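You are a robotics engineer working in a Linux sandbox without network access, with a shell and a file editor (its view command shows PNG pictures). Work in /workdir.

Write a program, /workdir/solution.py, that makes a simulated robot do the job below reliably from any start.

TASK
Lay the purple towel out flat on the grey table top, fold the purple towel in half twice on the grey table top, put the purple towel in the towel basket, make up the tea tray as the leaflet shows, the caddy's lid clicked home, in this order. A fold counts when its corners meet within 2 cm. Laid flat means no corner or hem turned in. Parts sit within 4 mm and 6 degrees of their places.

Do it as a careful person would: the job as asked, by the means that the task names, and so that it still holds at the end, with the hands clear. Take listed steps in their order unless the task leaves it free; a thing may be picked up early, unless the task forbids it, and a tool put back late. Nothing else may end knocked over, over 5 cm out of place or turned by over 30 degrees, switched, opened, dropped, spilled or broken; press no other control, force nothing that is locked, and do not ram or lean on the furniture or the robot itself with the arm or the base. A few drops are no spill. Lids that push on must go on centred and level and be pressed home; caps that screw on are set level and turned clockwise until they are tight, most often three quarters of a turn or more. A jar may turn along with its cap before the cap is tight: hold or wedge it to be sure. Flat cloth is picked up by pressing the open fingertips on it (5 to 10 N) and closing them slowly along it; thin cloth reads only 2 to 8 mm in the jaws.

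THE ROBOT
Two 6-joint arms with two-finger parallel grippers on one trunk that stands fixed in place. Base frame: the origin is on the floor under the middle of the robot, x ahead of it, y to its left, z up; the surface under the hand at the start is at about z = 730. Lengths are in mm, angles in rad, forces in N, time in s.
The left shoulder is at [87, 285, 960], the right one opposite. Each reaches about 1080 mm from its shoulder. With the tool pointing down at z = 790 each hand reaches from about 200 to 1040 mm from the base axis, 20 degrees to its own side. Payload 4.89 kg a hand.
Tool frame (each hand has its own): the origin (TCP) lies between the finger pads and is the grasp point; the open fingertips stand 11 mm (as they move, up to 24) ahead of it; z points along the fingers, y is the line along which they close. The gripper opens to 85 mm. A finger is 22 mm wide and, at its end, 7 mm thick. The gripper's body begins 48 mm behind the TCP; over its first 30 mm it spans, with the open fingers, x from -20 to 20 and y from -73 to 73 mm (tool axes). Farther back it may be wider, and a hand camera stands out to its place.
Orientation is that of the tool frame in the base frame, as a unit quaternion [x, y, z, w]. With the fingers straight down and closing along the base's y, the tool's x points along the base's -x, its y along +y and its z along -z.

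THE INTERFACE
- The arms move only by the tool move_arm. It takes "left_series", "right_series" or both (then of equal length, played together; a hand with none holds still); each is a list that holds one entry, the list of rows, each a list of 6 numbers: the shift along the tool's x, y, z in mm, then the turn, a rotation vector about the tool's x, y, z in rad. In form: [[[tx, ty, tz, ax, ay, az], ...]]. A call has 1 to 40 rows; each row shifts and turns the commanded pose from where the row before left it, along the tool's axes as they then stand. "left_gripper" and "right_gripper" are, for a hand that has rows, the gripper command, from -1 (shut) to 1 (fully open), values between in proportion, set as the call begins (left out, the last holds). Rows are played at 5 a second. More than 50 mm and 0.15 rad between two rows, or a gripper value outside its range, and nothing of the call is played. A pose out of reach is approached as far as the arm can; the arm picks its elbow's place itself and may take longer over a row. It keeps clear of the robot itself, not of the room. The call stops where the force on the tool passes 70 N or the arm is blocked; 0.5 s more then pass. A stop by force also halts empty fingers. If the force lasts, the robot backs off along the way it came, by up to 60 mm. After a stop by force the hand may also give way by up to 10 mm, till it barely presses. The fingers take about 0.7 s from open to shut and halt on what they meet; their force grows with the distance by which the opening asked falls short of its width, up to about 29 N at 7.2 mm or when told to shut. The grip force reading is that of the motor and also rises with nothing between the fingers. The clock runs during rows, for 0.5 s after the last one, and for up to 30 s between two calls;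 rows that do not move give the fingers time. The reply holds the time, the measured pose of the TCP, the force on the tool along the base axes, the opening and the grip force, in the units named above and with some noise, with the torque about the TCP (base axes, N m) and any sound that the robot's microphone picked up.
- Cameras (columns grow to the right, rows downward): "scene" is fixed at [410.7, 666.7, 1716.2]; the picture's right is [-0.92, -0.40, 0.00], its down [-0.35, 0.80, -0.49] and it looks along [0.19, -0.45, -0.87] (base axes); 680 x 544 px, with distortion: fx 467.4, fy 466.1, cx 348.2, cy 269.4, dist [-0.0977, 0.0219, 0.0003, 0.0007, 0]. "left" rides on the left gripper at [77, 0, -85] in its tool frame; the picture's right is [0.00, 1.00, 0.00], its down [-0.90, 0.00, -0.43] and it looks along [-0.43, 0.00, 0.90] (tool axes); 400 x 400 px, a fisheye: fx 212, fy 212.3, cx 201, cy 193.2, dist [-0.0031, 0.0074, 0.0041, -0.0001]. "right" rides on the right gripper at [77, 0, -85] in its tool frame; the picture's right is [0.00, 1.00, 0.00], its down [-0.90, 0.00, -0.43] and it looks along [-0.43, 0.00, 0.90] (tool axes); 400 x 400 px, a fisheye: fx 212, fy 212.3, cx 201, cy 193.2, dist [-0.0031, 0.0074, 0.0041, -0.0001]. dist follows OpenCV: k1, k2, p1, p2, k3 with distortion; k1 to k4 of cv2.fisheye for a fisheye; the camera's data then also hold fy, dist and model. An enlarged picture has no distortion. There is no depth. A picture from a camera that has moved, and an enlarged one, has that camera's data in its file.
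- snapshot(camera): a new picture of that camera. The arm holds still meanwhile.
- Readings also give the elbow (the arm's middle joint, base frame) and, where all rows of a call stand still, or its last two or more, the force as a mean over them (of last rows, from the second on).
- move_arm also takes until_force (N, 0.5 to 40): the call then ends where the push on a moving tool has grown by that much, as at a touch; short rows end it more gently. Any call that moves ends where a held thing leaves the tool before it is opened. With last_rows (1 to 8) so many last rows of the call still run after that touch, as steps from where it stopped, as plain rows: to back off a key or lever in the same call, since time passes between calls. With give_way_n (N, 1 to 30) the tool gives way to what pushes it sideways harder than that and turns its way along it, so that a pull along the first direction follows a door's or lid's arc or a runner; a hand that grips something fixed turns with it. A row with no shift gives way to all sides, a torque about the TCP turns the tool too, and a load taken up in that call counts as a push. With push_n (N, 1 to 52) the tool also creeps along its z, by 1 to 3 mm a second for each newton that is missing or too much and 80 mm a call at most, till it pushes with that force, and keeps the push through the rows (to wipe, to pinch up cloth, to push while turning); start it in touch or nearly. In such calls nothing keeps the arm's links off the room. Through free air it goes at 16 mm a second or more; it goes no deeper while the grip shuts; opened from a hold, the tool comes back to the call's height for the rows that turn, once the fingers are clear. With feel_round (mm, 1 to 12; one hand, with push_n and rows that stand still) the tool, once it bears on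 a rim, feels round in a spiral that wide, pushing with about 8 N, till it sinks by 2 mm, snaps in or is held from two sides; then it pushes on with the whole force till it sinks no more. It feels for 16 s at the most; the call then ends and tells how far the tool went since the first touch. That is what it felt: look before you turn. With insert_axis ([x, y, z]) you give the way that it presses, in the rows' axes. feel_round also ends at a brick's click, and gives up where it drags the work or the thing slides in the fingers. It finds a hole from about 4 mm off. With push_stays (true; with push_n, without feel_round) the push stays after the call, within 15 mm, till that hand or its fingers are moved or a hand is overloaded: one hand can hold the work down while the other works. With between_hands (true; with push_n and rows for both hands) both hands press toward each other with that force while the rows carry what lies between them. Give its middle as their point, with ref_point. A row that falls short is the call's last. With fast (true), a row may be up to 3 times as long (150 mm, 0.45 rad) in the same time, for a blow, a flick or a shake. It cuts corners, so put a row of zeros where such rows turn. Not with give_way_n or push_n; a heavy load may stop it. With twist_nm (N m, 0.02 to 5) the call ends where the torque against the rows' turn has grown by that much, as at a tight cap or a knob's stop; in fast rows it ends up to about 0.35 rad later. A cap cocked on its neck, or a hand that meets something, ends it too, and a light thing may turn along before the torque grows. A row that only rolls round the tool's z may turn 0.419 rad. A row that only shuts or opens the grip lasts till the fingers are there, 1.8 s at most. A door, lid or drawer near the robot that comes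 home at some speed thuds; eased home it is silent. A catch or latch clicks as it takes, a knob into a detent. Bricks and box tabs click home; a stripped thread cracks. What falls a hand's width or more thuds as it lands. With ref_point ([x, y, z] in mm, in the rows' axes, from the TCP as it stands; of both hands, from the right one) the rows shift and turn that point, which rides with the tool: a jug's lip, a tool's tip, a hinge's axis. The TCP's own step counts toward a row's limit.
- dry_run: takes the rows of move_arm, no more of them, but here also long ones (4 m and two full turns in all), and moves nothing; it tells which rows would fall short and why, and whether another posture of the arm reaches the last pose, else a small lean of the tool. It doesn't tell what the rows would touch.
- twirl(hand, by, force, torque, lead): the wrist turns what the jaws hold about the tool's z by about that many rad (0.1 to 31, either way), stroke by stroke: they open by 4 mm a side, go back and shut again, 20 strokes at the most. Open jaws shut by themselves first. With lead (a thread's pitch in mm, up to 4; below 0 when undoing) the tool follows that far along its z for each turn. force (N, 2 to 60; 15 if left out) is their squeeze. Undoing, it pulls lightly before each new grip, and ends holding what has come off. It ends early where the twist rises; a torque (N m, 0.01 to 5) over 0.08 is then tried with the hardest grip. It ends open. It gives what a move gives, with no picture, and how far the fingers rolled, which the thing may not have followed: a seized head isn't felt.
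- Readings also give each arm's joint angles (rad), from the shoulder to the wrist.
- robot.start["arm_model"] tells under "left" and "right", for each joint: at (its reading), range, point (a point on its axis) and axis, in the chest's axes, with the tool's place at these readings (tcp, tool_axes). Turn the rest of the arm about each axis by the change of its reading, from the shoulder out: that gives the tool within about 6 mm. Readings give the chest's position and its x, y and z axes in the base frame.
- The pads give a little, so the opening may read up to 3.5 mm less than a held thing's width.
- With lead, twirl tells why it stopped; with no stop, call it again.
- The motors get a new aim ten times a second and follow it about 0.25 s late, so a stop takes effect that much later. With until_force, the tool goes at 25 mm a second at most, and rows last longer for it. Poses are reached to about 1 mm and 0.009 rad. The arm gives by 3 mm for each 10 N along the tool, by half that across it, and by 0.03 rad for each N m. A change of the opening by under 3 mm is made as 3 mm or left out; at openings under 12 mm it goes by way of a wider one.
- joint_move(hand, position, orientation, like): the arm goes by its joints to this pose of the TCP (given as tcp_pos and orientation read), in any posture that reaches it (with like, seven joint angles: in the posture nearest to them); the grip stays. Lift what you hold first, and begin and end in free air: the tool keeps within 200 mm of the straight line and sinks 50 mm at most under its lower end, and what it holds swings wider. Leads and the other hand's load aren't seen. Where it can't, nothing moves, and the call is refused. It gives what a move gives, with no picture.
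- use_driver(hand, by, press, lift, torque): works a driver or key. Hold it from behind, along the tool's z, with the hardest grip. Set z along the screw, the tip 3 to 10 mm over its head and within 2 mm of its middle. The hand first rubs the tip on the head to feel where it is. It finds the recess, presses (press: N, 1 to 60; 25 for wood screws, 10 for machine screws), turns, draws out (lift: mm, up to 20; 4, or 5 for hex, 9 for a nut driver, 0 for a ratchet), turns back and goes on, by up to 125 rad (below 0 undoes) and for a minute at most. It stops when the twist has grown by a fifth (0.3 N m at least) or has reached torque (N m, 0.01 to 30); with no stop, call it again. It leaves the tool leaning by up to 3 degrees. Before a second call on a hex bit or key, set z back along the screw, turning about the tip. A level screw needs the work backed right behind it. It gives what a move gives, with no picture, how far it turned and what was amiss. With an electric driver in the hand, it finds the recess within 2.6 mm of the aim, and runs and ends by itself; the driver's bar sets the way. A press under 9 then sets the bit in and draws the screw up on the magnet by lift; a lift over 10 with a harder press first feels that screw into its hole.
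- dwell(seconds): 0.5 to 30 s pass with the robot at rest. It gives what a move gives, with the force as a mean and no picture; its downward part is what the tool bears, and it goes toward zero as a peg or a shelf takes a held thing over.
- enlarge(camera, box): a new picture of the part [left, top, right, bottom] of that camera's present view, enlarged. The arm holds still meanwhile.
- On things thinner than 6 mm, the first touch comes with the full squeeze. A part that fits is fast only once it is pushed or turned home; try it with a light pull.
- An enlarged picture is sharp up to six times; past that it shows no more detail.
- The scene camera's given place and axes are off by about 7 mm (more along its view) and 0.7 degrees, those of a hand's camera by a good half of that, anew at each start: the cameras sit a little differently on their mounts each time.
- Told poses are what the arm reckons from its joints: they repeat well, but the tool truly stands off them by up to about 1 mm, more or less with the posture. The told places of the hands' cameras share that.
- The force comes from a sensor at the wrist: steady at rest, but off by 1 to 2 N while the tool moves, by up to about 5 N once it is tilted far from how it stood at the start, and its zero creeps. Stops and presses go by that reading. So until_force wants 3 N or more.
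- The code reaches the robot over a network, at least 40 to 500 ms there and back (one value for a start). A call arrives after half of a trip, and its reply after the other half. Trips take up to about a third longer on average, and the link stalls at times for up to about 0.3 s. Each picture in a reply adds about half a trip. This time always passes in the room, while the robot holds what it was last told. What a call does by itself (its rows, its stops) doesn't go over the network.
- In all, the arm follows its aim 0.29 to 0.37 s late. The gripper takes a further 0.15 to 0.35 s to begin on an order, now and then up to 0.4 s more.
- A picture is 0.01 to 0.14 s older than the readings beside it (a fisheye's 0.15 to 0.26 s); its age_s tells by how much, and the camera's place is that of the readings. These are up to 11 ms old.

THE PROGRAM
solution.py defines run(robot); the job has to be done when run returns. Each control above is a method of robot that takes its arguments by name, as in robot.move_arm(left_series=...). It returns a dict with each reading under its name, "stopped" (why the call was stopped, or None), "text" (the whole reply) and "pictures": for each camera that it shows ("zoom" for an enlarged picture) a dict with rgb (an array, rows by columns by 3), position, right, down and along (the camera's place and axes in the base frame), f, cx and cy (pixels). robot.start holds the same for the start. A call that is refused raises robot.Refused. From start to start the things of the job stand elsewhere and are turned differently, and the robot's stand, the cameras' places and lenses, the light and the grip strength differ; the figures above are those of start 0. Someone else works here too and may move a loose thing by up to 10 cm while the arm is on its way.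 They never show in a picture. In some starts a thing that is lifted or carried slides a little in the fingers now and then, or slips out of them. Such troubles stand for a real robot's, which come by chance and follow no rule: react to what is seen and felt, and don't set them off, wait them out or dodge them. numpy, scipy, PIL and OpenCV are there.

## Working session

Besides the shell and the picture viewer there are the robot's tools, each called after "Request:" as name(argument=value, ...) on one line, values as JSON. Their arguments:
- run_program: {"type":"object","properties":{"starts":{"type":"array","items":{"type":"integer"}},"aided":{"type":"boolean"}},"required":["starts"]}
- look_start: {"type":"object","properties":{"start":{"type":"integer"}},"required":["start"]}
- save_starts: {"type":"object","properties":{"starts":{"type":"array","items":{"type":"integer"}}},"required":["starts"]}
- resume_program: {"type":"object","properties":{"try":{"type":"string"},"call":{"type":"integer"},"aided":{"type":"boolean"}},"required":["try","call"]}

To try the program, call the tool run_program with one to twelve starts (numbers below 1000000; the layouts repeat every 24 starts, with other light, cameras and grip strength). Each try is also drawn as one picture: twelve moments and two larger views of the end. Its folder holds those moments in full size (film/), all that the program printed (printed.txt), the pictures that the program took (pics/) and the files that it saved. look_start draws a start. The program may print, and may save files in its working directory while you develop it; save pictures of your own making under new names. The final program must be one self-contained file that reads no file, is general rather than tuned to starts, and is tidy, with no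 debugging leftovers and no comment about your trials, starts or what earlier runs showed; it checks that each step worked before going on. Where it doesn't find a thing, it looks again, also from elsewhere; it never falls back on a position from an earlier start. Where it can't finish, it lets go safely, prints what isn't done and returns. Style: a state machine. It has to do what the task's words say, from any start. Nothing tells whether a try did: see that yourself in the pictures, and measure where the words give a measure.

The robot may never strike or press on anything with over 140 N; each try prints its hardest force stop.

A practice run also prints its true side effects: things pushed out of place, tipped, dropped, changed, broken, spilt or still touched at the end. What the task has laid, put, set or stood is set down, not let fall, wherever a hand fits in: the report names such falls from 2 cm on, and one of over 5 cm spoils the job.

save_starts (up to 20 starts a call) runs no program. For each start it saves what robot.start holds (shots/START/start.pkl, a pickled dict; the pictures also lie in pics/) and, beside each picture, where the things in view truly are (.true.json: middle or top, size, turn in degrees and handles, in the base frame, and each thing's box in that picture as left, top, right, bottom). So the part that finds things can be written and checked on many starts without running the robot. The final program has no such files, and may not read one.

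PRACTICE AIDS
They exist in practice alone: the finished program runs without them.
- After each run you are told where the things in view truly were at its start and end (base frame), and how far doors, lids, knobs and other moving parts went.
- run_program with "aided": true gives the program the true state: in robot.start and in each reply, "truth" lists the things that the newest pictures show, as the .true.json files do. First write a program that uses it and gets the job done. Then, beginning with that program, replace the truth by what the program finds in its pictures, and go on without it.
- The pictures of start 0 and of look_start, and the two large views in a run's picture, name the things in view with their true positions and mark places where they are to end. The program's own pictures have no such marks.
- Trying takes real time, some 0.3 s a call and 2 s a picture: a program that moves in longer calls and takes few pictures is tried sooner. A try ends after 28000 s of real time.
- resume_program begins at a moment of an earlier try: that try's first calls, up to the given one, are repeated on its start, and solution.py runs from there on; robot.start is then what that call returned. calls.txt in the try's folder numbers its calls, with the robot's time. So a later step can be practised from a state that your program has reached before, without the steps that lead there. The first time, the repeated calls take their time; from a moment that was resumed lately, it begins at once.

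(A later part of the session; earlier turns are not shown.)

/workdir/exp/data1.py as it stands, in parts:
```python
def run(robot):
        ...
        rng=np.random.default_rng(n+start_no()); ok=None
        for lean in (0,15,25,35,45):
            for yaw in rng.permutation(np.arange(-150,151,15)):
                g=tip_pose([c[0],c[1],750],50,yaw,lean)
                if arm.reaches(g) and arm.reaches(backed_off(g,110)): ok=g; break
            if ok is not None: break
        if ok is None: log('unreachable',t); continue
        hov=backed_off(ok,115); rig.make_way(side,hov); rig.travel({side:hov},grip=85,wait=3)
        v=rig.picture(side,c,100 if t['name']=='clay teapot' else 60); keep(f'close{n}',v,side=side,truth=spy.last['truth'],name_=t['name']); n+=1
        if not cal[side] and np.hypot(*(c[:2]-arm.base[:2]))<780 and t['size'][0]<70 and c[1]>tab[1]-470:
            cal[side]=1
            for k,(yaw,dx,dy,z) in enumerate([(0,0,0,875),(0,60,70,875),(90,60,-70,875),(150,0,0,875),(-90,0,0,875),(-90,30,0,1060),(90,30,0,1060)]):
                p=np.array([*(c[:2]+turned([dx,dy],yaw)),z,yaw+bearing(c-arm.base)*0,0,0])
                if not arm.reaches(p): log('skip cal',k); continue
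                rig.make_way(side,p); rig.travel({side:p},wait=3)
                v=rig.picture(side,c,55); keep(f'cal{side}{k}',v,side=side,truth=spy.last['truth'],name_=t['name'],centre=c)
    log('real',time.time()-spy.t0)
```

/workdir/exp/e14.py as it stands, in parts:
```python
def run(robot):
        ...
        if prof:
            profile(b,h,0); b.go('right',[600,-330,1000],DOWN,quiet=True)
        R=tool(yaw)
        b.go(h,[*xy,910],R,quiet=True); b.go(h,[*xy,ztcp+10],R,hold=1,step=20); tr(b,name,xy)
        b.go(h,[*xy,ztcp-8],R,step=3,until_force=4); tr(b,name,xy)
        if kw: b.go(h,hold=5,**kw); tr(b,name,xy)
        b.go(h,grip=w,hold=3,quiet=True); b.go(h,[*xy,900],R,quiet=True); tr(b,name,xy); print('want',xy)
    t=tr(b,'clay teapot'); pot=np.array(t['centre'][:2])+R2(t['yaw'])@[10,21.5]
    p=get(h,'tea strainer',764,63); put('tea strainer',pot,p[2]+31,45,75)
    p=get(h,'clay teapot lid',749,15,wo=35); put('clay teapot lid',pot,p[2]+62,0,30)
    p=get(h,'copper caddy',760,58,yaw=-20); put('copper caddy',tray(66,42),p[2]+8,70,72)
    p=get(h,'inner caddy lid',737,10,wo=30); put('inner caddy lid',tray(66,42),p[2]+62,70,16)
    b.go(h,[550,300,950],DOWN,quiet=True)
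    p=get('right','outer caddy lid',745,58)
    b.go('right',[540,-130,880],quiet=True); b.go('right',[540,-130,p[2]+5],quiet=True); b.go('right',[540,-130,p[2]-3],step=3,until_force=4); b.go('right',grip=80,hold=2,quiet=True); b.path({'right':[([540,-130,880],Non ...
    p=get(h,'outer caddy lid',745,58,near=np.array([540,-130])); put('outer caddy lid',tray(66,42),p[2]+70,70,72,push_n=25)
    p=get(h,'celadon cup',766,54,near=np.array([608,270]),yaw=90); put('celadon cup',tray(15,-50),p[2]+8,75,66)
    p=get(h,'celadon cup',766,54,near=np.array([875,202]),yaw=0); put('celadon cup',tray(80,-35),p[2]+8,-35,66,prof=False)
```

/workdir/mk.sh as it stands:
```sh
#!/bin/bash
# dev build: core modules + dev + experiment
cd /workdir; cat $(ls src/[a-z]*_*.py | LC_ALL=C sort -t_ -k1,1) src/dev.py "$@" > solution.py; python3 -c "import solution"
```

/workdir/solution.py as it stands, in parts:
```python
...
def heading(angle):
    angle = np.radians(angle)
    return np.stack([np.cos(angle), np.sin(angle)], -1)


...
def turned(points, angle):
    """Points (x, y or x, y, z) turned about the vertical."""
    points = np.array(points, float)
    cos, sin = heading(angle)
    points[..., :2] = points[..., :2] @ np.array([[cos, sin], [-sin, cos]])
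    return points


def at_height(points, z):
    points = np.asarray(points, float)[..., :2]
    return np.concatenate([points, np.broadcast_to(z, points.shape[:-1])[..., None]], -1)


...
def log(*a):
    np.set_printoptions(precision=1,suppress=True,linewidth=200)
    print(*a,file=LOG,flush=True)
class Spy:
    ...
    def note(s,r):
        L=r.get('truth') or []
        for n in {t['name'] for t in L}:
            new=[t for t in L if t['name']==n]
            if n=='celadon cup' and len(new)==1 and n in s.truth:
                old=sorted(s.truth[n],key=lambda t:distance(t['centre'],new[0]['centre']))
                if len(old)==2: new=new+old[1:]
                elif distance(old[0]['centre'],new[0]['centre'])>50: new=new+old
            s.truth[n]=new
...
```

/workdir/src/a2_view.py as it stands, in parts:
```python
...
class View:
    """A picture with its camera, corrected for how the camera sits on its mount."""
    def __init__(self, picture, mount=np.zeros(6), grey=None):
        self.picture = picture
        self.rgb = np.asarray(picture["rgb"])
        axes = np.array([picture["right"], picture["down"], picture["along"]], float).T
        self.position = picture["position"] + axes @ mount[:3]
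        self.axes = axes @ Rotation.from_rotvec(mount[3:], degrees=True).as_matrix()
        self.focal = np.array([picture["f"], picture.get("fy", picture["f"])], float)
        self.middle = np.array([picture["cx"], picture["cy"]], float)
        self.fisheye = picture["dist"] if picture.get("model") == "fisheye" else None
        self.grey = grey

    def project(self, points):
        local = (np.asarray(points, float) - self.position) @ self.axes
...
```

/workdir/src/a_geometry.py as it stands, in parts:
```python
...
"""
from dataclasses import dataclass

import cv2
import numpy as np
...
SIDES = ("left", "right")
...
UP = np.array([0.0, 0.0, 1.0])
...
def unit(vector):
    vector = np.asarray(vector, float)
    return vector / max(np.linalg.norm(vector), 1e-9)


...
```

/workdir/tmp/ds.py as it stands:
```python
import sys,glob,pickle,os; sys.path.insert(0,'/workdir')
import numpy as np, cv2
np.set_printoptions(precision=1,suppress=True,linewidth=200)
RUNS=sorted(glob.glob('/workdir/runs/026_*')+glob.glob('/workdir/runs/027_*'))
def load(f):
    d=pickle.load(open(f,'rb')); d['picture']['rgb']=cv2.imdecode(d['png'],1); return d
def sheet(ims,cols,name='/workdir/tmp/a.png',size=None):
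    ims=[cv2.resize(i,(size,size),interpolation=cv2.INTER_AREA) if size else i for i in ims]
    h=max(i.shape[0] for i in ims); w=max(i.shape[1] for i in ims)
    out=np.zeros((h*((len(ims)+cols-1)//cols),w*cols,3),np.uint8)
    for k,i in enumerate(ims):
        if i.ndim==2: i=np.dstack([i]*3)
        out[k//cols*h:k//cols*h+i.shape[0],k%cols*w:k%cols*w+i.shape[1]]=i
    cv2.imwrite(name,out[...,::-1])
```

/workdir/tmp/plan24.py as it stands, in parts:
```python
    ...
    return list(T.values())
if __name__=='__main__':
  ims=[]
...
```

View /workdir/tmp/a.png

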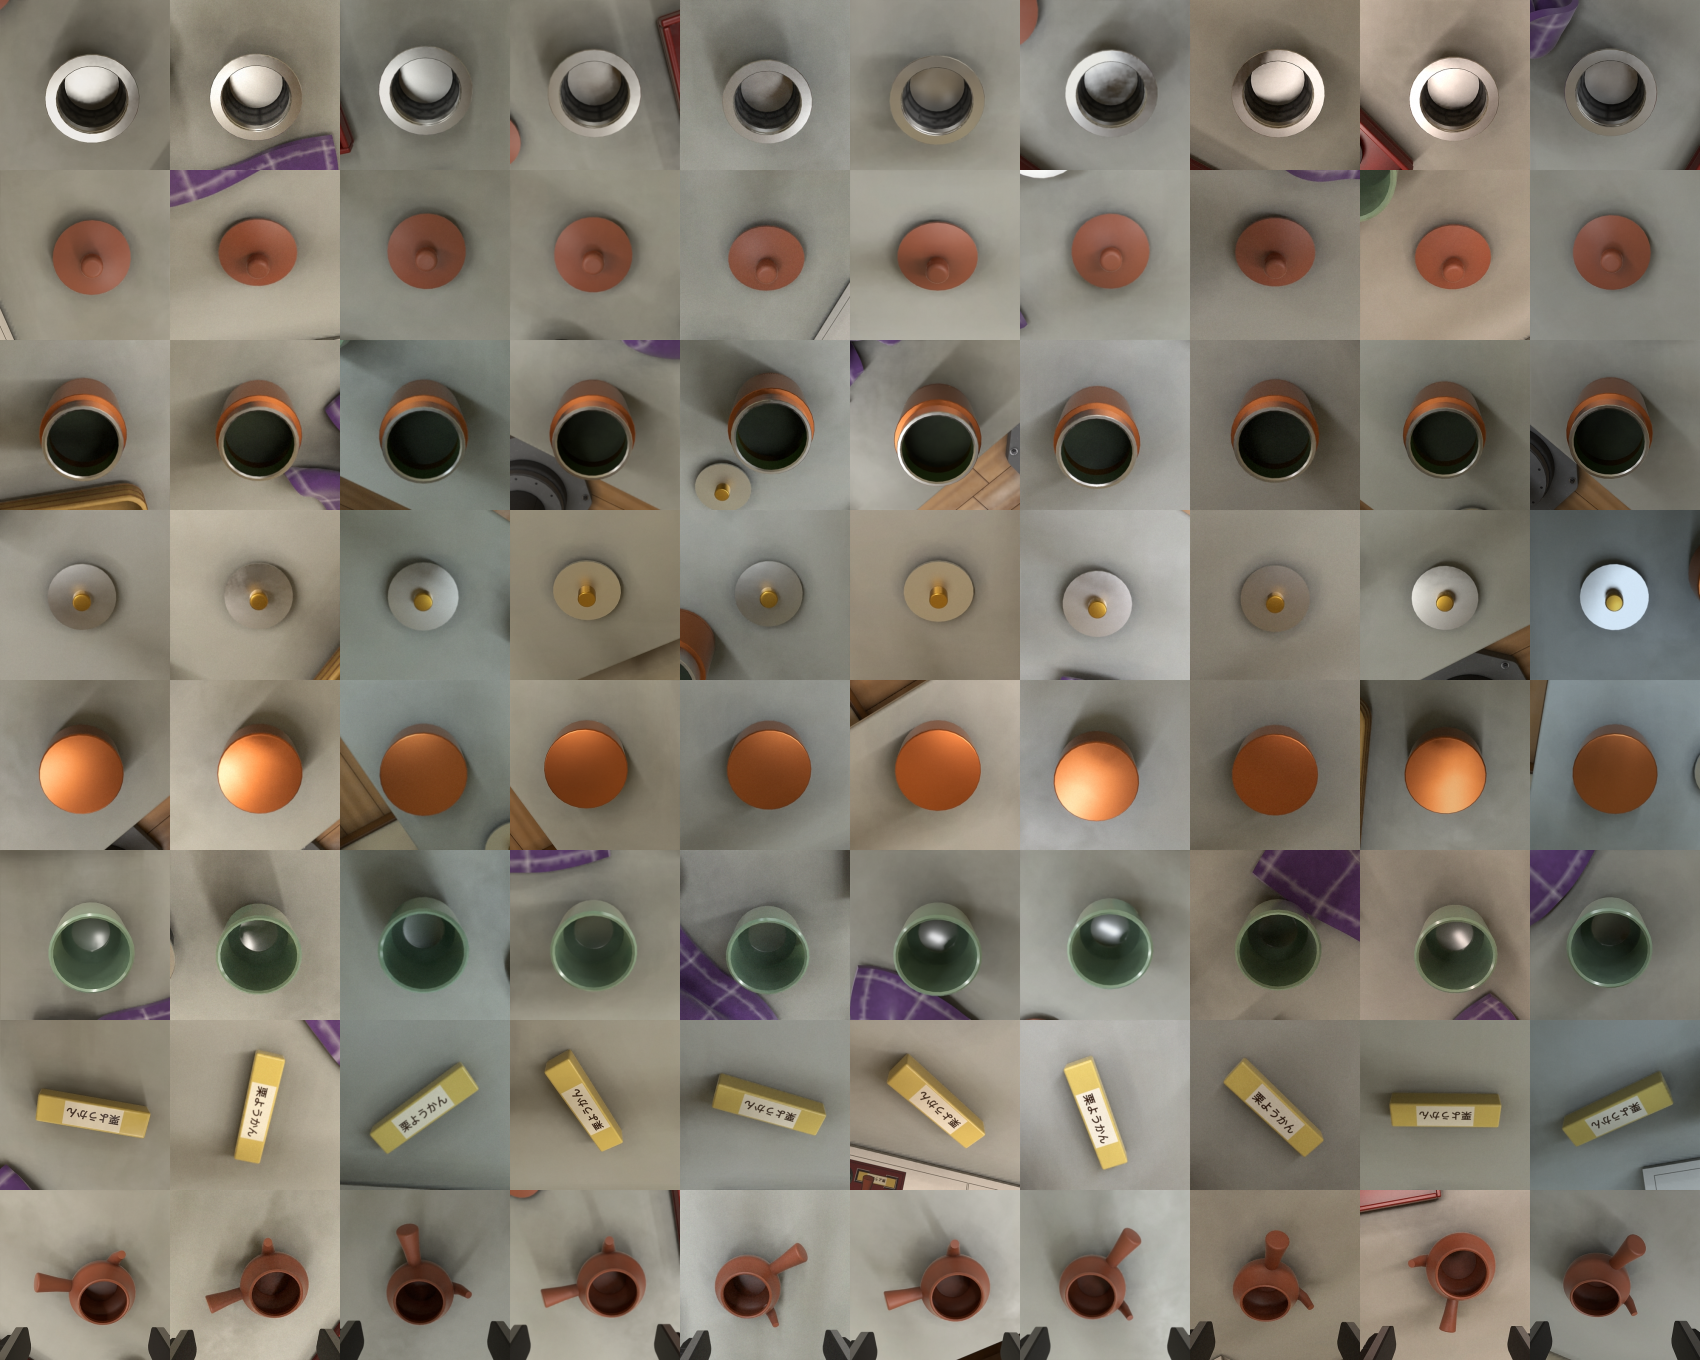

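```bash
cd /workdir; cat >> src/a2_view.py <<'E'
E
python3 - <<'E'
s=open('/workdir/src/a2_view.py').read().rstrip('\n')+'\n'
s=s.replace("""        self.grey = grey
""","""        self.grey = grey
        self.tones = np.log(cv2.GaussianBlur(self.rgb.astype(np.float32), (0, 0), 0.8) + 12)
""")
s+='''
    def sample(self, image, points):
        """An image's values where points appear in it; zero outside of it."""
        pixels = self.project(points).astype(np.float32).reshape(-1, points.shape[-2], 2)
        values = cv2.remap(np.asarray(image, np.float32), pixels, None, cv2.INTER_LINEAR)
        return values.reshape(points.shape[:-1] + image.shape[2:])

    def shows(self, points, margin=2):
        pixels = self.project(points)
        return np.all((pixels > margin) & (pixels < self.rgb.shape[0] - 1 - margin), -1)

    def edge_strength(self, points, normals, blur):
        """How clearly the picture changes across a line at its points, from 0 to 1."""
        ahead, behind = points + normals * blur, points - normals * blur
        step = np.linalg.norm(self.sample(self.tones, ahead) - self.sample(self.tones, behind), axis=-1)
        return step / (step + 0.2) * self.shows(ahead) * self.shows(behind)

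    def fit(self, outline, place, span, turn_span=0.0):
        """Move an outline onto the picture's edges. A place is (x, y, z, yaw)."""
        place = np.array(place, float)
        pixel = np.linalg.norm(place[:3] - self.position) / self.focal[0]
        step = max(min(span / 4, 1.5), 0.1)
        turn_step = np.degrees(step / np.linalg.norm(outline[0, :, :2], axis=-1).max())
        while True:
            ticks = np.arange(-np.ceil(span / step), np.ceil(span / step) + 1) * step
            shifts = at_height(np.stack(np.meshgrid(ticks, ticks), -1).reshape(-1, 2), 0.0)
            turns = np.arange(-np.ceil(turn_span / turn_step), np.ceil(turn_span / turn_step) + 1)
            trials = []
            for yaw in place[3] + turns * turn_step:
                points, normals = turned(outline, yaw)
                scores = self.edge_strength(points + place[:3] + shifts[:, None], normals,
                                            max(step * 0.7, pixel)).mean(-1)
                trials.append((scores.max(), (*(place[:3] + shifts[scores.argmax()]), yaw)))
            score, place = max(trials)
            place = np.array(place)
            if step < 0.15:
                return place, score
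            span, turn_span = step, turn_step * (turn_span > 0)
            step, turn_step = step / 3, turn_step / 3


def circle(radius, z, centre=(0, 0), count=48):
    """An outline: points and the normals at them."""
    normals = at_height(heading(np.arange(count) * 360 / count), 0.0)
    return np.array([normals * radius + [*centre, z], normals])


def rectangle(half, z, centre=(0, 0), spacing=8.0, corner=3.0):
    sides = []
    for quarter in range(4):
        depth, length = half[quarter % 2], half[1 - quarter % 2] - corner
        along = np.linspace(-length, length, int(2 * length / spacing) + 2)
        sides.append(turned([[(depth, y, z) for y in along], [(1, 0, 0)] * len(along)], 90 * quarter))
    outline = joined(*sides)
    outline[0, :, :2] += centre
    return outline


def joined(*outlines):
    return np.concatenate(outlines, 1)


'''
open('/workdir/src/a2_view.py','w').write(s)
E
./mk.sh exp/data1.py; cat > tmp/v1.py <<'E'
from ds import *
from solution import *
import time
M={'tea strainer':(38,[(31.5,38),(23.5,38)]),'clay teapot lid':(29,[(29,8)]),'copper caddy':(64,[(26,64),(23.5,64)]),'inner caddy lid':(18,[(25,8),(6.5,18)]),'outer caddy lid':(31,[(29,31)]),'celadon cup':(56,[(27.5,56),(25,56)]),'clay teapot':(60,[(31,60),(26,60)])}
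def truthof(d,T):
    v=View(d['picture']); L=T[d['name_']]
    t=min(L,key=lambda t:np.linalg.norm(v.project(np.array(t['centre']))-200))
    return t
def axis(t):
    c=np.array(t['centre'][:2],float)
    return c-turned([-10,-21.5],t['yaw']) if t['name']=='clay teapot' else c
if __name__=='__main__':
  prof={k:[] for k in M}; ims={k:[] for k in M}
  for r in RUNS:
    T=pickle.load(open(r+'/truth.pkl','rb'))
    for f in sorted(glob.glob(r+'/close*.pkl')):
        d=load(f); n=d['name_']
        if n not in M: continue
        v=View(d['picture']); t=truthof(d,T); c=axis(t)
        o=joined(*[circle(*a) for a in M[n][1]]); t0=time.time()
        p,s=v.fit(o,[*c,730,0],8); dt=time.time()-t0
        rs=np.arange(3,36,.25); z=M[n][1][0][1]
        prof[n].append([v.edge_strength(circle(r_,z)[0]+p[:3],circle(r_,z)[1],.4).mean() for r_ in rs])
        im=v.rgb.copy()
        for q in v.project(o[0]+p[:3]): cv2.circle(im,tuple(np.round(q).astype(int)),1,(0,255,255),-1)
        ims[n].append(im[50:350,50:350])
  print(dt)
  for n in M:
    P=np.mean(prof[n],0); print(n,[(rs[i],round(float(P[i]),2)) for i in range(1,len(P)-1) if P[i]>P[i-1] and P[i]>P[i+1] and P[i]>.2])
  sheet([i for n in M for i in ims[n][:12:4]],7,size=240)
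E
cd tmp; python3 v1.py
```

```text
0.008179426193237305
tea strainer [(np.float64(6.75), 0.31), (np.float64(8.75), 0.31), (np.float64(12.25), 0.32), (np.float64(12.75), 0.32), (np.float64(13.5), 0.31), (np.float64(14.75), 0.29), (np.float64(15.25), 0.29), (np.float64(16.0), 0.29), (np.float64(19.5), 0.41), (np.float64(20.0), 0.41), (np.float64(23.5), 0.63), (np.float64(31.25), 0.47)]
clay teapot lid [(np.float64(4.75), 0.31), (np.float64(7.5), 0.25), (np.float64(29.0), 0.59)]
copper caddy [(np.float64(8.5), 0.21), (np.float64(9.25), 0.21), (np.float64(11.75), 0.27), (np.float64(13.5), 0.27), (np.float64(15.75), 0.31), (np.float64(17.5), 0.33), (np.float64(23.5), 0.68), (np.float64(26.0), 0.56), (np.float64(29.25), 0.25)]
inner caddy lid [(np.float64(3.75), 0.4), (np.float64(6.25), 0.45), (np.float64(25.25), 0.56)]
outer caddy lid [(np.float64(29.0), 0.66)]
celadon cup [(np.float64(4.75), 0.21), (np.float64(5.75), 0.21), (np.float64(6.25), 0.21), (np.float64(7.25), 0.2), (np.float64(21.25), 0.22), (np.float64(25.0), 0.67), (np.float64(27.5), 0.41)]
clay teapot [(np.float64(4.75), 0.23), (np.float64(7.0), 0.2), (np.float64(8.25), 0.2), (np.float64(16.5), 0.22), (np.float64(17.5), 0.22), (np.float64(19.75), 0.24), (np.float64(20.75), 0.23), (np.float64(27.25), 0.59), (np.float64(30.75), 0.45)]
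```

View /workdir/tmp/a.png

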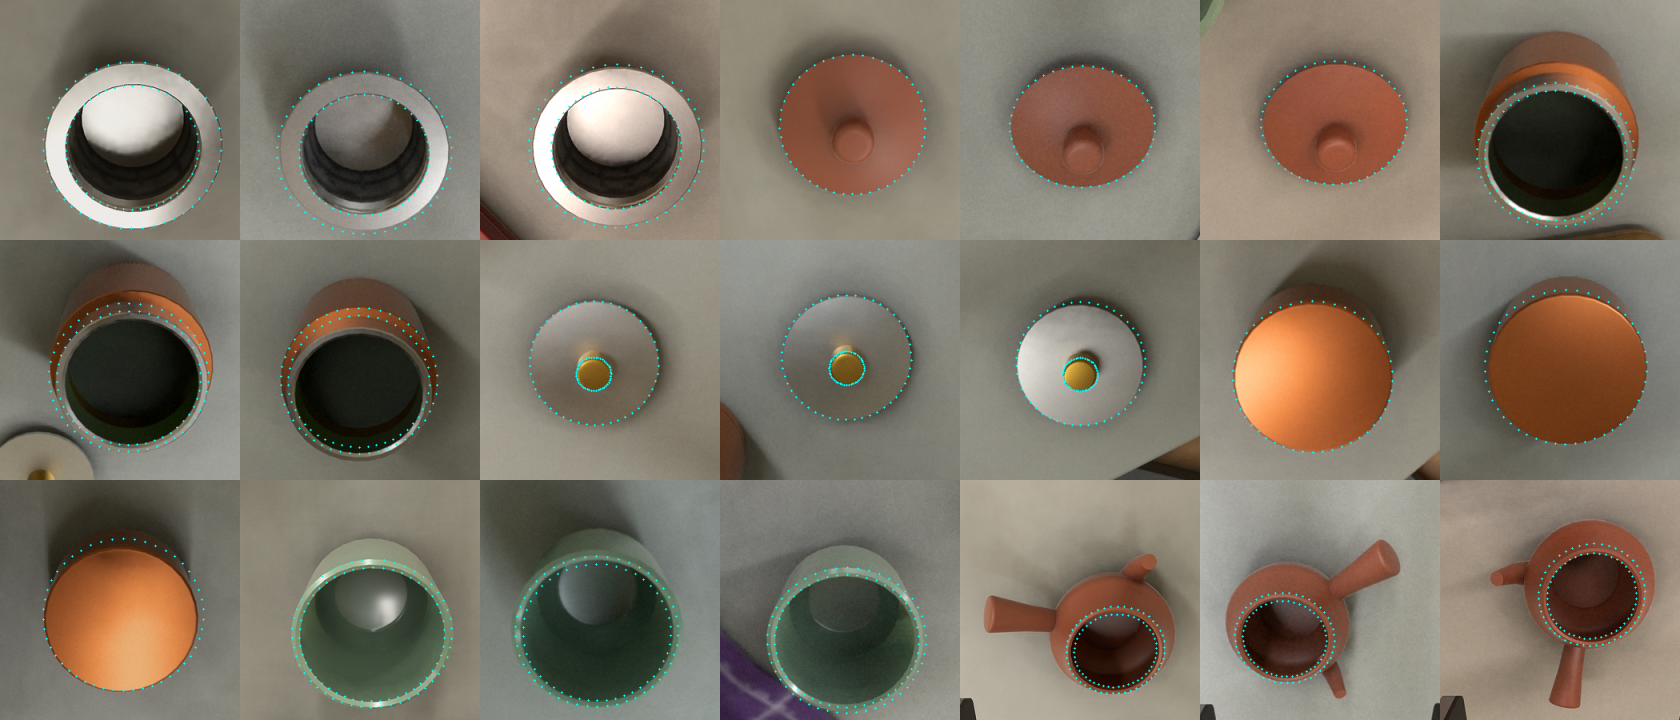

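```bash
cd /workdir; python3 - <<'E'
s=open('/workdir/src/a2_view.py').read()
a=s.index("    def fit(self"); b=s.index("def circle(")
s=s[:a]+'''    def fit(self, outline, place, span, turn_span=0.0, depth_span=4.0):
        """Move an outline onto the picture's edges, coarse to fine. A place is (x, y, z, yaw).

        Gives the place at its first height, the edges' strength, and how much
        farther along the line of sight the outline's size says that it is.
        """
        lift = UP * outline[0, :, 2].mean()
        middle, yaw, depth = place[:3] + lift, place[3], 0.0
        sight = np.linalg.norm(middle - self.position)
        size = np.linalg.norm(outline[0, :, :2], axis=-1).max()
        step = min(span / 4, 1.5)
        while True:
            turn_step, depth_step = np.degrees(step / size), step * sight / size / 2
            grid = np.meshgrid(ticks(span, step), ticks(span, step))
            middles = middle + at_height(np.stack(grid, -1).reshape(-1, 2), 0.0)
            trials = []
            for turn, deeper in product(yaw + ticks(turn_span, turn_step),
                                        depth + ticks(depth_span, depth_step)):
                points, normals = turned(outline, turn)
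                origins = middles + (middles - self.position) * deeper / sight - lift
                scores = self.edge_strength(points + origins[:, None], normals,
                                            max(step * 0.7, sight / self.focal[0])).mean(-1)
                trials.append((scores.max(), tuple(middles[scores.argmax()]), turn, deeper))
            score, middle, yaw, depth = max(trials)
            if step < 0.15:
                return np.array([*(middle - lift), yaw]), score, depth
            span, turn_span, depth_span = step, min(turn_step, turn_span), min(depth_step, depth_span)
            step /= 2.5


def ticks(span, step):
    count = np.ceil(span / step - 1e-6)
    return np.linspace(-span, span, int(2 * count + 1))


'''+s[b:]
open('/workdir/src/a2_view.py','w').write(s)
s=open('/workdir/src/a_geometry.py').read()
s=s.replace("from dataclasses import dataclass\n","from dataclasses import dataclass\nfrom itertools import product\n")
open('/workdir/src/a_geometry.py','w').write(s)
E
./mk.sh exp/data1.py; cat > tmp/v2.py <<'E'
from ds import *
from solution import *
from v1 import truthof,axis
M={'tea strainer':[(31.25,38),(23.5,38)],'clay teapot lid':[(29,8)],'copper caddy':[(26,64),(23.5,64)],'inner caddy lid':[(25,8),(6.25,18)],'outer caddy lid':[(29,31)],'celadon cup':[(27.5,56),(25,56)],'clay teapot':[(31,60),(27.25,60)]}
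O={n:joined(*[circle(*a) for a in M[n]]) for n in M}
def calib(obs,z):
    """obs: (picture, point seen with the nominal mount)"""
    def local(pic,mount,X):
        axes=np.array([pic['right'],pic['down'],pic['along']]).T
        return (X-(pic['position']+axes@mount[:3]))@(axes@Rotation.from_rotvec(mount[3:],degrees=True).as_matrix())
    def res(q):
        out=[q[:3]/4,q[3:6]/.45]
        for pic,X in obs:
            a=local(pic,np.zeros(6),X); b=local(pic,q[:6],np.array([q[6],q[7],z]))
            ra,rb=np.linalg.norm(a),np.linalg.norm(b)
            out+=[(a/ra-b/rb)*rb/.4,[(ra-rb)/(rb*.012)]]
        return np.concatenate(out)
    s=least_squares(res,[0]*6+list(obs[0][1][:2]),loss='soft_l1')
    return s.x,np.abs(s.fun[6:]).reshape(-1,4).max(1)
if __name__=='__main__':
  MO={}; E={n:[] for n in M}
  for r in RUNS:
    T=pickle.load(open(r+'/truth.pkl','rb'))
    for side in SIDES:
        obs=[]
        for f in sorted(glob.glob(r+f'/cal{side}*.pkl')):
            d=load(f); v=View(d['picture']); n=d['name_']
            p,s,dep=v.fit(O[n],np.array([*d['centre'][:2],730,0]),12,depth_span=10)
            z=730+O[n][0,:,2].mean(); X=np.array([*p[:2],z]); X=X+unit(X-v.position)*dep
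            obs.append((d['picture'],X))
        if not obs: continue
        q,e=calib(obs,z); MO[r,side]=q[:6]
        print(r[-7:],side,n[-8:],len(obs),np.round(q[:6],2),'err',q[6:]-d['centre'][:2],'res',e)
    for f in sorted(glob.glob(r+'/close*.pkl')):
        d=load(f); n=d['name_']
        if n not in M or (r,d['side']) not in MO: continue
        v=View(d['picture'],MO[r,d['side']]); c=axis(truthof(d,T))
        p,s,dep=v.fit(O[n],np.array([*c,730,0]),8)
        E[n].append([*(p[:2]-c),dep,s*10])
  pickle.dump(MO,open('/workdir/tmp/mounts.pkl','wb'))
  for n in M: e=np.array(E[n]); print(n,len(e),'mean',e.mean(0),'sd',e.std(0),'max',np.abs(e).max(0),'minscore',e[:,3].min().round(1))
E
cd tmp; time python3 v2.py
```

```text
start24 left strainer 7 [-2.1 -0.8 -0.4  0.3 -0.5  0. ] err [ 0.2 -0.3] res [0.5 0.9 0.9 0.4 0.6 0.6 0.7]
start24 right er caddy 7 [ 2.9  2.1 -2.9  0.1  0.1  0.2] err [0.6 0.8] res [2.2 2.2 2.5 2.4 2.3 2.4 1.7]
start25 left adon cup 6 [-0.9 -1.9 -0.3 -0.1  0.1  0.4] err [ 0.2 -0.1] res [0.5 0.3 0.5 0.4 0.4 0.5]
start25 right adon cup 7 [-1.5  1.2 -0.3  0.  -0.1  0.1] err [0.8 0. ] res [0.6 0.3 0.3 0.2 0.2 0.6 0.6]
start26 left strainer 7 [ 0.4  3.4  2.5  0.1 -0.1 -0.1] err [-0.3  0.4] res [1.  0.4 0.3 0.6 0.5 0.8 0.6]
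start26 right adon cup 7 [0.3 0.3 6.8 0.2 0.3 0.1] err [-0.5 -0.5] res [0.4 0.3 1.7 0.1 0.5 0.6 0.7]
start27 left strainer 7 [0.9 1.7 0.9 0.3 0.1 0.3] err [-0.9 -0.7] res [0.4 0.7 0.4 0.5 0.5 0.3 0.3]
start27 right addy lid 7 [ 6.4  5.8 -5.1  0.2  0.1  0.1] err [0.2 0.4] res [0.3 0.2 0.3 0.1 0.4 0.4 0.5]
start28 left adon cup 7 [-1.9 -3.2 -7.4  0.1  0.2  0.3] err [ 0.3 -0.4] res [0.7 0.8 0.3 0.9 0.2 0.3 0.4]
start28 right addy lid 7 [-2.8  2.2 -1.  -0.4 -0.1  0.3] err [-0.9 -0.5] res [0.2 0.3 0.3 0.3 0.4 0.3 0.4]
start29 left strainer 7 [-0.  -2.7  5.6  0.1 -0.2 -0.3] err [-0.1 -0.9] res [0.8 0.9 0.2 0.5 0.4 0.4 0.4]
start30 left apot lid 7 [-1.7  0.7 -0.3 -0.2 -0.4 -0. ] err [-0.2  0.1] res [0.5 0.1 0.3 0.4 0.3 0.2 0.3]
start30 right addy lid 7 [ 3.1 -3.9  2.3  0.2  0.8  0.3] err [-0.3  1.1] res [0.6 2.5 0.6 0.4 0.4 0.4 0.4]
start31 right addy lid 7 [0.4 0.1 3.1 0.1 0.  0. ] err [ 0.4 -0.2] res [0.4 2.5 0.4 0.8 0.3 0.8 0.8]
start32 left strainer 7 [-4.7 -1.7 -6.7  0.1 -0.1 -0.2] err [ 0.4 -0.5] res [0.3 1.  0.1 0.4 0.2 0.3 0.3]
start32 right er caddy 7 [  3.5   2.6 -12.6   0.1  -0.6   0.8] err [ 0.8 -0.3] res [1.5 4.4 4.4 1.4 1.3 2.3 1.5]
start33 left strainer 7 [ 2.7  0.5 -1.3 -0.6  0.1  0.2] err [ 0.4 -0.4] res [1.  0.6 0.5 0.6 0.8 0.7 0.8]
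start33 right addy lid 7 [ 1.3  0.6  1.1 -0.1 -0.2 -0.2] err [0.3 0.3] res [0.1 0.2 0.1 0.4 0.7 0.8 0.8]
start34 left strainer 7 [-0.3 -2.4  1.2 -0.  -0.2 -0.1] err [-1.  -0.5] res [0.2 0.9 1.  0.8 0.3 0.3 0.6]
start34 right er caddy 7 [ 1.2  0.4 -7.2 -0.2  0.  -0.1] err [-0.   0.9] res [3.1 2.4 2.7 2.7 2.6 2.4 1.6]
start35 left strainer 7 [ 3.4  0.5 -3.6 -0.   0.1 -0.3] err [ 0.5 -0.3] res [0.6 0.7 0.6 0.6 0.4 0.6 0.7]
start35 right addy lid 7 [ 3.9 -1.   5.4 -0.5 -0.3 -0.1] err [-0.1 -0.8] res [0.2 0.6 0.2 0.6 0.2 0.3 0.6]
start36 left strainer 7 [-0.7 -0.3 -3.1  0.1 -0.2  0. ] err [-1.2 -0.6] res [0.8 0.4 0.6 0.9 0.6 1.2 1.6]
start36 right er caddy 7 [-5.2 -3.5 -2.2  0.1 -0.4 -0.1] err [-0.3 -0.8] res [2.7 2.5 2.3 2.  2.1 2.5 1.7]
tea strainer 12 mean [-0.2 -0.3 -0.4  5.6] sd [0.7 0.4 1.4 0.8] max [1.8 1.  3.3 6.8] minscore 4.4
clay teapot lid 13 mean [ 0.1 -0.6 -0.7  6.1] sd [0.6 0.6 0.6 0.3] max [1.3 1.4 1.7 6.5] minscore 5.4
copper caddy 13 mean [-0.2  0.1  7.5  6.5] sd [0.9 0.9 2.9 0.4] max [ 2.7  2.1 10.5  6.8] minscore 5.0
inner caddy lid 12 mean [-0.   0.3 -2.3  6.8] sd [0.5 0.7 2.5 0.9] max [0.8 1.3 7.  8. ] minscore 5.4
outer caddy lid 12 mean [-0.4  0.5  2.1  7.2] sd [0.5 0.8 1.7 0.2] max [1.3 1.9 5.7 7.6] minscore 6.9
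celadon cup 24 mean [ 0.1 -0.3 -0.2  5.2] sd [0.7 0.5 1.9 0.2] max [1.5 1.6 5.2 5.6] minscore 4.9
clay teapot 12 mean [ 0.  -0.5 -1.2  6.8] sd [0.6 0.6 0.5 0.3] max [1.1 1.5 2.  7.3] minscore 6.2
real	0m19.045s
user	0m18.029s
sys	0m0.250s
```

```bash
cd /workdir/tmp; cat > v3.py <<'E'
from ds import *
from solution import *
from v1 import truthof,axis
from v2 import M,O
MO=pickle.load(open('mounts.pkl','rb'))
prof={n:[] for n in M}; rs=np.arange(3,46,.2); zs=np.arange(0,68,1.)
for r in RUNS:
    T=pickle.load(open(r+'/truth.pkl','rb'))
    for f in sorted(glob.glob(r+'/close*.pkl')):
        d=load(f); n=d['name_']
        if n not in M or (r,d['side']) not in MO: continue
        if d['side']=='right' and r[-2:] in('24','32','34','36'): continue
        v=View(d['picture'],MO[r,d['side']]); c=axis(truthof(d,T))
        p,s,dep=v.fit(O[n],np.array([*c,730,0]),8,depth_span=8)
        nn=circle(1,0)[1]
        prof[n].append([v.edge_strength(nn[None]*rs[:,None,None]+[*p[:2],730+z],nn,.4).mean(-1) for z in zs])
from scipy.ndimage import maximum_filter
for n in M:
    P=np.mean(prof[n],0); I=np.argwhere((P==maximum_filter(P,(5,7)))&(P>.36))
    print(n,sorted([(round(float(P[i,j]),2),round(float(rs[j]),1),int(zs[i])) for i,j in I],reverse=True)[:6])
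E
python3 v3.py; cat > v4.py <<'E'
from ds import *
from solution import *
from v1 import axis
MO=pickle.load(open('mounts.pkl','rb'))
def disc(r0,r1,z):
    g=np.stack(np.meshgrid(np.arange(-50,51,2.),np.arange(-50,51,2.)),-1).reshape(-1,2); r=np.linalg.norm(g,axis=1)
    return at_height(g[(r>=r0)&(r<=r1)],z)
def box(a,b,z,c=(0,0)): return at_height(np.stack(np.meshgrid(np.arange(-a,a+.1,2.),np.arange(-b,b+.1,2.)),-1).reshape(-1,2)+c,z)
R={'potlid':('clay teapot lid',disc(0,24,10)),'pot':('clay teapot',disc(33,39,50)),'potin':('clay teapot',disc(0,22,60)),'outer':('outer caddy lid',disc(0,25,31)),'cup':('celadon cup',disc(15,25,56)),'caddyin':('copper caddy',disc(0,19,64)),'caddysh':('copper caddy',disc(26,28,50)),
'knob':('inner caddy lid',disc(0,3,18)),'inner':('inner caddy lid',disc(11,22,8)),'strain':('tea strainer',disc(12,22,38)),'sweet':('wrapped sweet',box(4,6,17,(32,0))),'label':('wrapped sweet',box(18,6,17)),'tray':('lacquer tea tray',box(110,80,8)),'basket':('towel basket',box(90,90,4)),'towel':('purple towel',disc(0,50,25))}
S={k:[] for k in R}; S['table']=[]; G=[]
for r in RUNS:
    T=pickle.load(open(r+'/truth.pkl','rb')); tab=T['grey table top'][0]['top']
    for f in sorted(glob.glob(r+'/survey*.pkl')):
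        d=load(f)
        if (r,d['side']) not in MO: continue
        v=View(d['picture'],MO[r,d['side']])
        g=box(360,660,730,tab[:2])[::7]; g=g[v.shows(g)&(g[:,0]<tab[0]+120)]
        t=v.sample(v.tones,g[None])[0]; grey=np.median(t,0); G.append([grey[0]-grey[1],grey[1]-grey[2],np.exp(grey[1])])
        F=lambda t:np.stack([t[:,0]-t[:,1],t[:,1]-t[:,2],t[:,1]],-1)
        allc=[(np.array(u['centre'][:2]),{'purple towel':190,'lacquer tea tray':160,'towel basket':160,'clay teapot':100}.get(k,55)) for k in T for u in T[k] if 'centre' in u]
        free=np.all([np.linalg.norm(g[:,:2]-c,axis=1)>q for c,q in allc],0)
        S['table'].append(F(t[free]-grey))
        for k,(n,pts) in R.items():
            for u in T[n]:
                P=turned(pts,u.get('yaw',0))+[*axis(u),730]
                if v.shows(P).mean()>.95: S[k].append(F(v.sample(v.tones,P[None])[0]-grey))
np.set_printoptions(precision=2)
print('grey',np.percentile(G,[0,50,100],0))
im=np.full((700,900,3),255,np.uint8)
cols={'table':(128,128,128),'potlid':(160,60,40),'pot':(200,100,80),'outer':(255,128,0),'cup':(0,160,0),'knob':(200,200,0),'sweet':(120,120,0),'tray':(255,0,80),'basket':(0,160,200),'towel':(120,0,200),'inner':(0,0,0)}
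for k in S:
    a=np.concatenate(S[k]); med=np.array([np.median(x,0) for x in S[k] if len(x)])
    print(k.ljust(8),len(S[k]),'red',np.percentile(a[:,0],[1,10,50,90,99]),'yel',np.percentile(a[:,1],[1,10,50,90,99]),'lum',np.percentile(a[:,2],[1,10,50,90,99]))
    if k in cols:
        for q in a[np.random.default_rng(0).integers(len(a),size=2500)]: cv2.circle(im,(int(250+q[0]*400),int(480-q[1]*330)),1,cols[k],-1)
cv2.line(im,(250,0),(250,700),(0,0,0)); cv2.line(im,(0,480),(900,480),(0,0,0))
for i in range(-2,7): cv2.line(im,(250+i*100,475),(250+i*100,485),(0,0,0)); cv2.line(im,(245,int(480-i*82.5)),(255,int(480-i*82.5)),(0,0,0))
sheet([im],1)
E
python3 v4.py
```

```text
tea strainer [(0.65, 22.8, 31), (0.64, 23.8, 39), (0.62, 23.0, 36), (0.54, 31.2, 38), (0.54, 20.4, 5), (0.47, 20.2, 21)]
clay teapot lid [(0.65, 29.0, 8), (0.43, 7.4, 26)]
copper caddy [(0.87, 22.2, 65), (0.68, 28.4, 53), (0.65, 24.0, 61), (0.65, 21.6, 54), (0.63, 25.0, 66), (0.63, 20.4, 57)]
inner caddy lid [(0.75, 6.4, 17), (0.62, 25.0, 8), (0.4, 4.2, 9), (0.4, 3.0, 6)]
outer caddy lid [(0.75, 28.6, 31), (0.39, 32.4, 22)]
celadon cup [(0.75, 24.8, 56), (0.55, 26.2, 58), (0.45, 27.8, 56), (0.39, 15.2, 9)]
clay teapot [(0.79, 27.8, 60), (0.52, 31.0, 60), (0.48, 43.4, 39), (0.37, 26.8, 47)]
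grey [[ -0.03  -0.07 116.53]
 [  0.04   0.09 148.99]
 [  0.15   0.26 194.83]]
potlid   20 red [0.31 0.35 0.43 0.47 0.49] yel [0.05 0.07 0.16 0.21 0.24] lum [-0.88 -0.7  -0.54 -0.33 -0.22]
pot      17 red [0.06 0.22 0.41 0.5  0.54] yel [0.01 0.08 0.16 0.21 0.25] lum [-1.1  -0.85 -0.63 -0.37 -0.03]
potin    18 red [0.23 0.27 0.45 0.58 0.7 ] yel [0.   0.02 0.14 0.26 0.32] lum [-2.06 -1.72 -1.3  -0.9  -0.73]
outer    20 red [-0.05  0.22  0.49  0.56  0.58] yel [0.07 0.29 0.47 0.62 0.67] lum [-0.74 -0.67 -0.31  0.3   0.4 ]
cup      39 red [-0.33 -0.28 -0.22 -0.14 -0.09] yel [-0.06  0.04  0.11  0.15  0.19] lum [-1.03 -0.78 -0.53 -0.24  0.09]
caddyin  19 red [-0.22 -0.19 -0.14 -0.08  0.07] yel [-0.01  0.04  0.1   0.25  0.54] lum [-1.73 -1.41 -1.05 -0.84 -0.7 ]
caddysh  19 red [-0.25 -0.11  0.12  0.39  0.47] yel [-0.1  -0.02  0.17  0.36  0.49] lum [-1.3  -0.89 -0.14  0.36  0.48]
knob     26 red [-0.07 -0.02  0.18  0.28  0.29] yel [0.22 0.36 0.68 0.89 0.94] lum [-0.47 -0.39  0.08  0.5   0.58]
inner    24 red [-0.12 -0.1  -0.04  0.04  0.07] yel [-0.15 -0.13 -0.05  0.09  0.12] lum [-0.24 -0.13  0.4   0.65  0.76]
strain   25 red [-0.09 -0.04 -0.01  0.03  0.06] yel [-0.12 -0.07 -0.03  0.04  0.1 ] lum [-1.51 -1.2  -0.55  0.45  0.55]
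sweet    27 red [-0.02  0.    0.07  0.11  0.12] yel [0.19 0.26 0.47 0.5  0.52] lum [0.16 0.17 0.24 0.34 0.44]
label    27 red [-0.09 -0.07  0.    0.05  0.1 ] yel [-0.17 -0.07  0.03  0.07  0.14] lum [-0.26  0.08  0.33  0.46  0.57]
tray     13 red [0.03 0.16 0.5  0.87 0.96] yel [-0.07 -0.06 -0.01  0.09  0.17] lum [-1.52 -1.23 -0.82 -0.2   0.09]
basket   12 red [0.08 0.1  0.13 0.17 0.19] yel [0.2  0.26 0.31 0.45 0.5 ] lum [-0.52 -0.24 -0.05  0.04  0.08]
towel    23 red [-0.    0.07  0.17  0.29  0.33] yel [-0.61 -0.56 -0.37 -0.22 -0.15] lum [-1.47 -1.02 -0.73 -0.38 -0.11]
table    120 red [-0.11 -0.07 -0.01  0.    0.01] yel [-0.13 -0.05 -0.01  0.01  0.04] lum [-0.18 -0.06  0.04  0.16  0.33]
```

View /workdir/tmp/a.png

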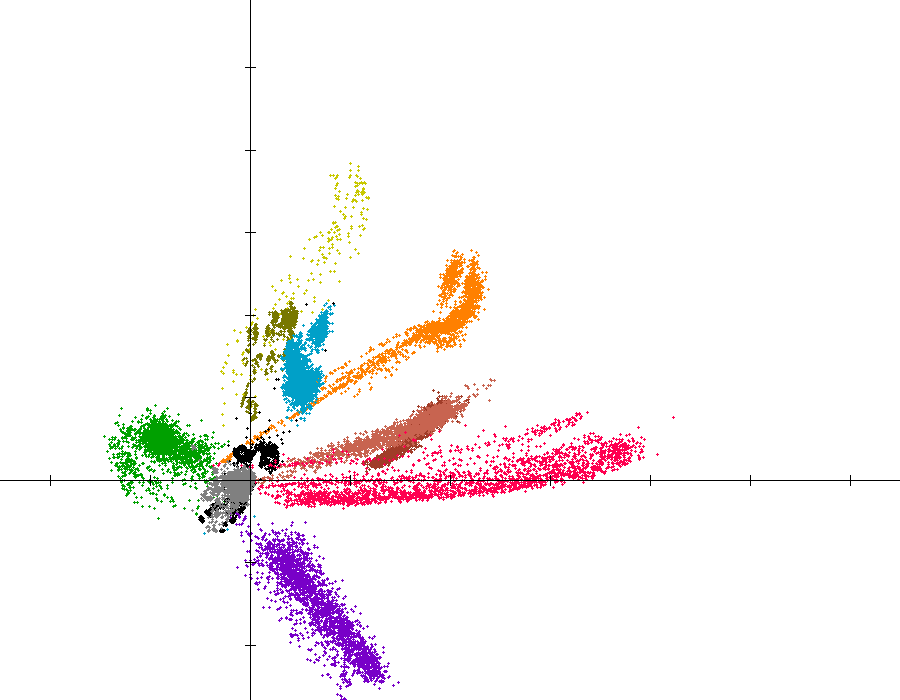

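```bash
cd /workdir/tmp; cat > v5.py <<'E'
from ds import *
from solution import *
MO=pickle.load(open('mounts.pkl','rb'))
ims=[]; L=[]
for r in RUNS:
    T=pickle.load(open(r+'/truth.pkl','rb')); tab=T['grey table top'][0]['top']
    lf=T.get('leaflet',[None])[0]
    if lf: print(r[-2:],np.array(lf['centre'])-tab,lf['size'],lf['yaw'])
    for f in sorted(glob.glob(r+'/close*.pkl')):
        d=load(f)
        if d['name_']=='lacquer tea tray':
            t=T[d['name_']][0]; v=View(d['picture'],MO.get((r,d['side']),np.zeros(6)))
            g=np.stack(np.meshgrid(np.arange(-130,130.),np.arange(100,-100,-1.)),-1)
            ims.append(v.sample(v.rgb,at_height(turned(g,t['yaw'])+t['centre'][:2],740)).astype(np.uint8))
    best=None
    for i in (2,5):
        d=load(r+f'/survey{i}.pkl'); v=View(d['picture'])
        g=np.stack(np.meshgrid(np.arange(-20,-240,-.85),np.arange(110,-10,-.6)),-1)
        P=np.stack([tab[0]+135+g[...,1]*.35,tab[1]+g[...,0],730+g[...,1]*.94],-1)
        k=v.shows(P).mean()
        if best is None or k>best[0]: best=(k,v.sample(v.rgb,P).astype(np.uint8))
    L.append(best[1])
sheet(ims+L,6)
E
python3 v5.py
```

```text
24 [229.  97. 133.] [420.0, 193.0, 265.0] -90.0
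25 [209. -20. 133.] [420.0, 193.0, 265.0] -92.0
26 [251.  -1. 133.] [420.0, 193.0, 265.0] -94.0
27 [ 240. -104.  133.] [420.0, 193.0, 265.0] -90.0
28 [228.  16. 133.] [420.0, 193.0, 265.0] -93.0
29 [237. -98. 133.] [420.0, 193.0, 265.0] -92.0
30 [241.   6. 133.] [420.0, 193.0, 265.0] -92.0
31 [243. -28. 133.] [420.0, 193.0, 265.0] -95.0
32 [259.  86. 133.] [420.0, 193.0, 265.0] -90.0
33 [222.  46. 133.] [420.0, 193.0, 265.0] -92.0
34 [249. -28. 133.] [420.0, 193.0, 265.0] -89.0
35 [257. -11. 133.] [420.0, 193.0, 265.0] -92.0
36 [256.  64. 133.] [420.0, 193.0, 265.0] -93.0
```

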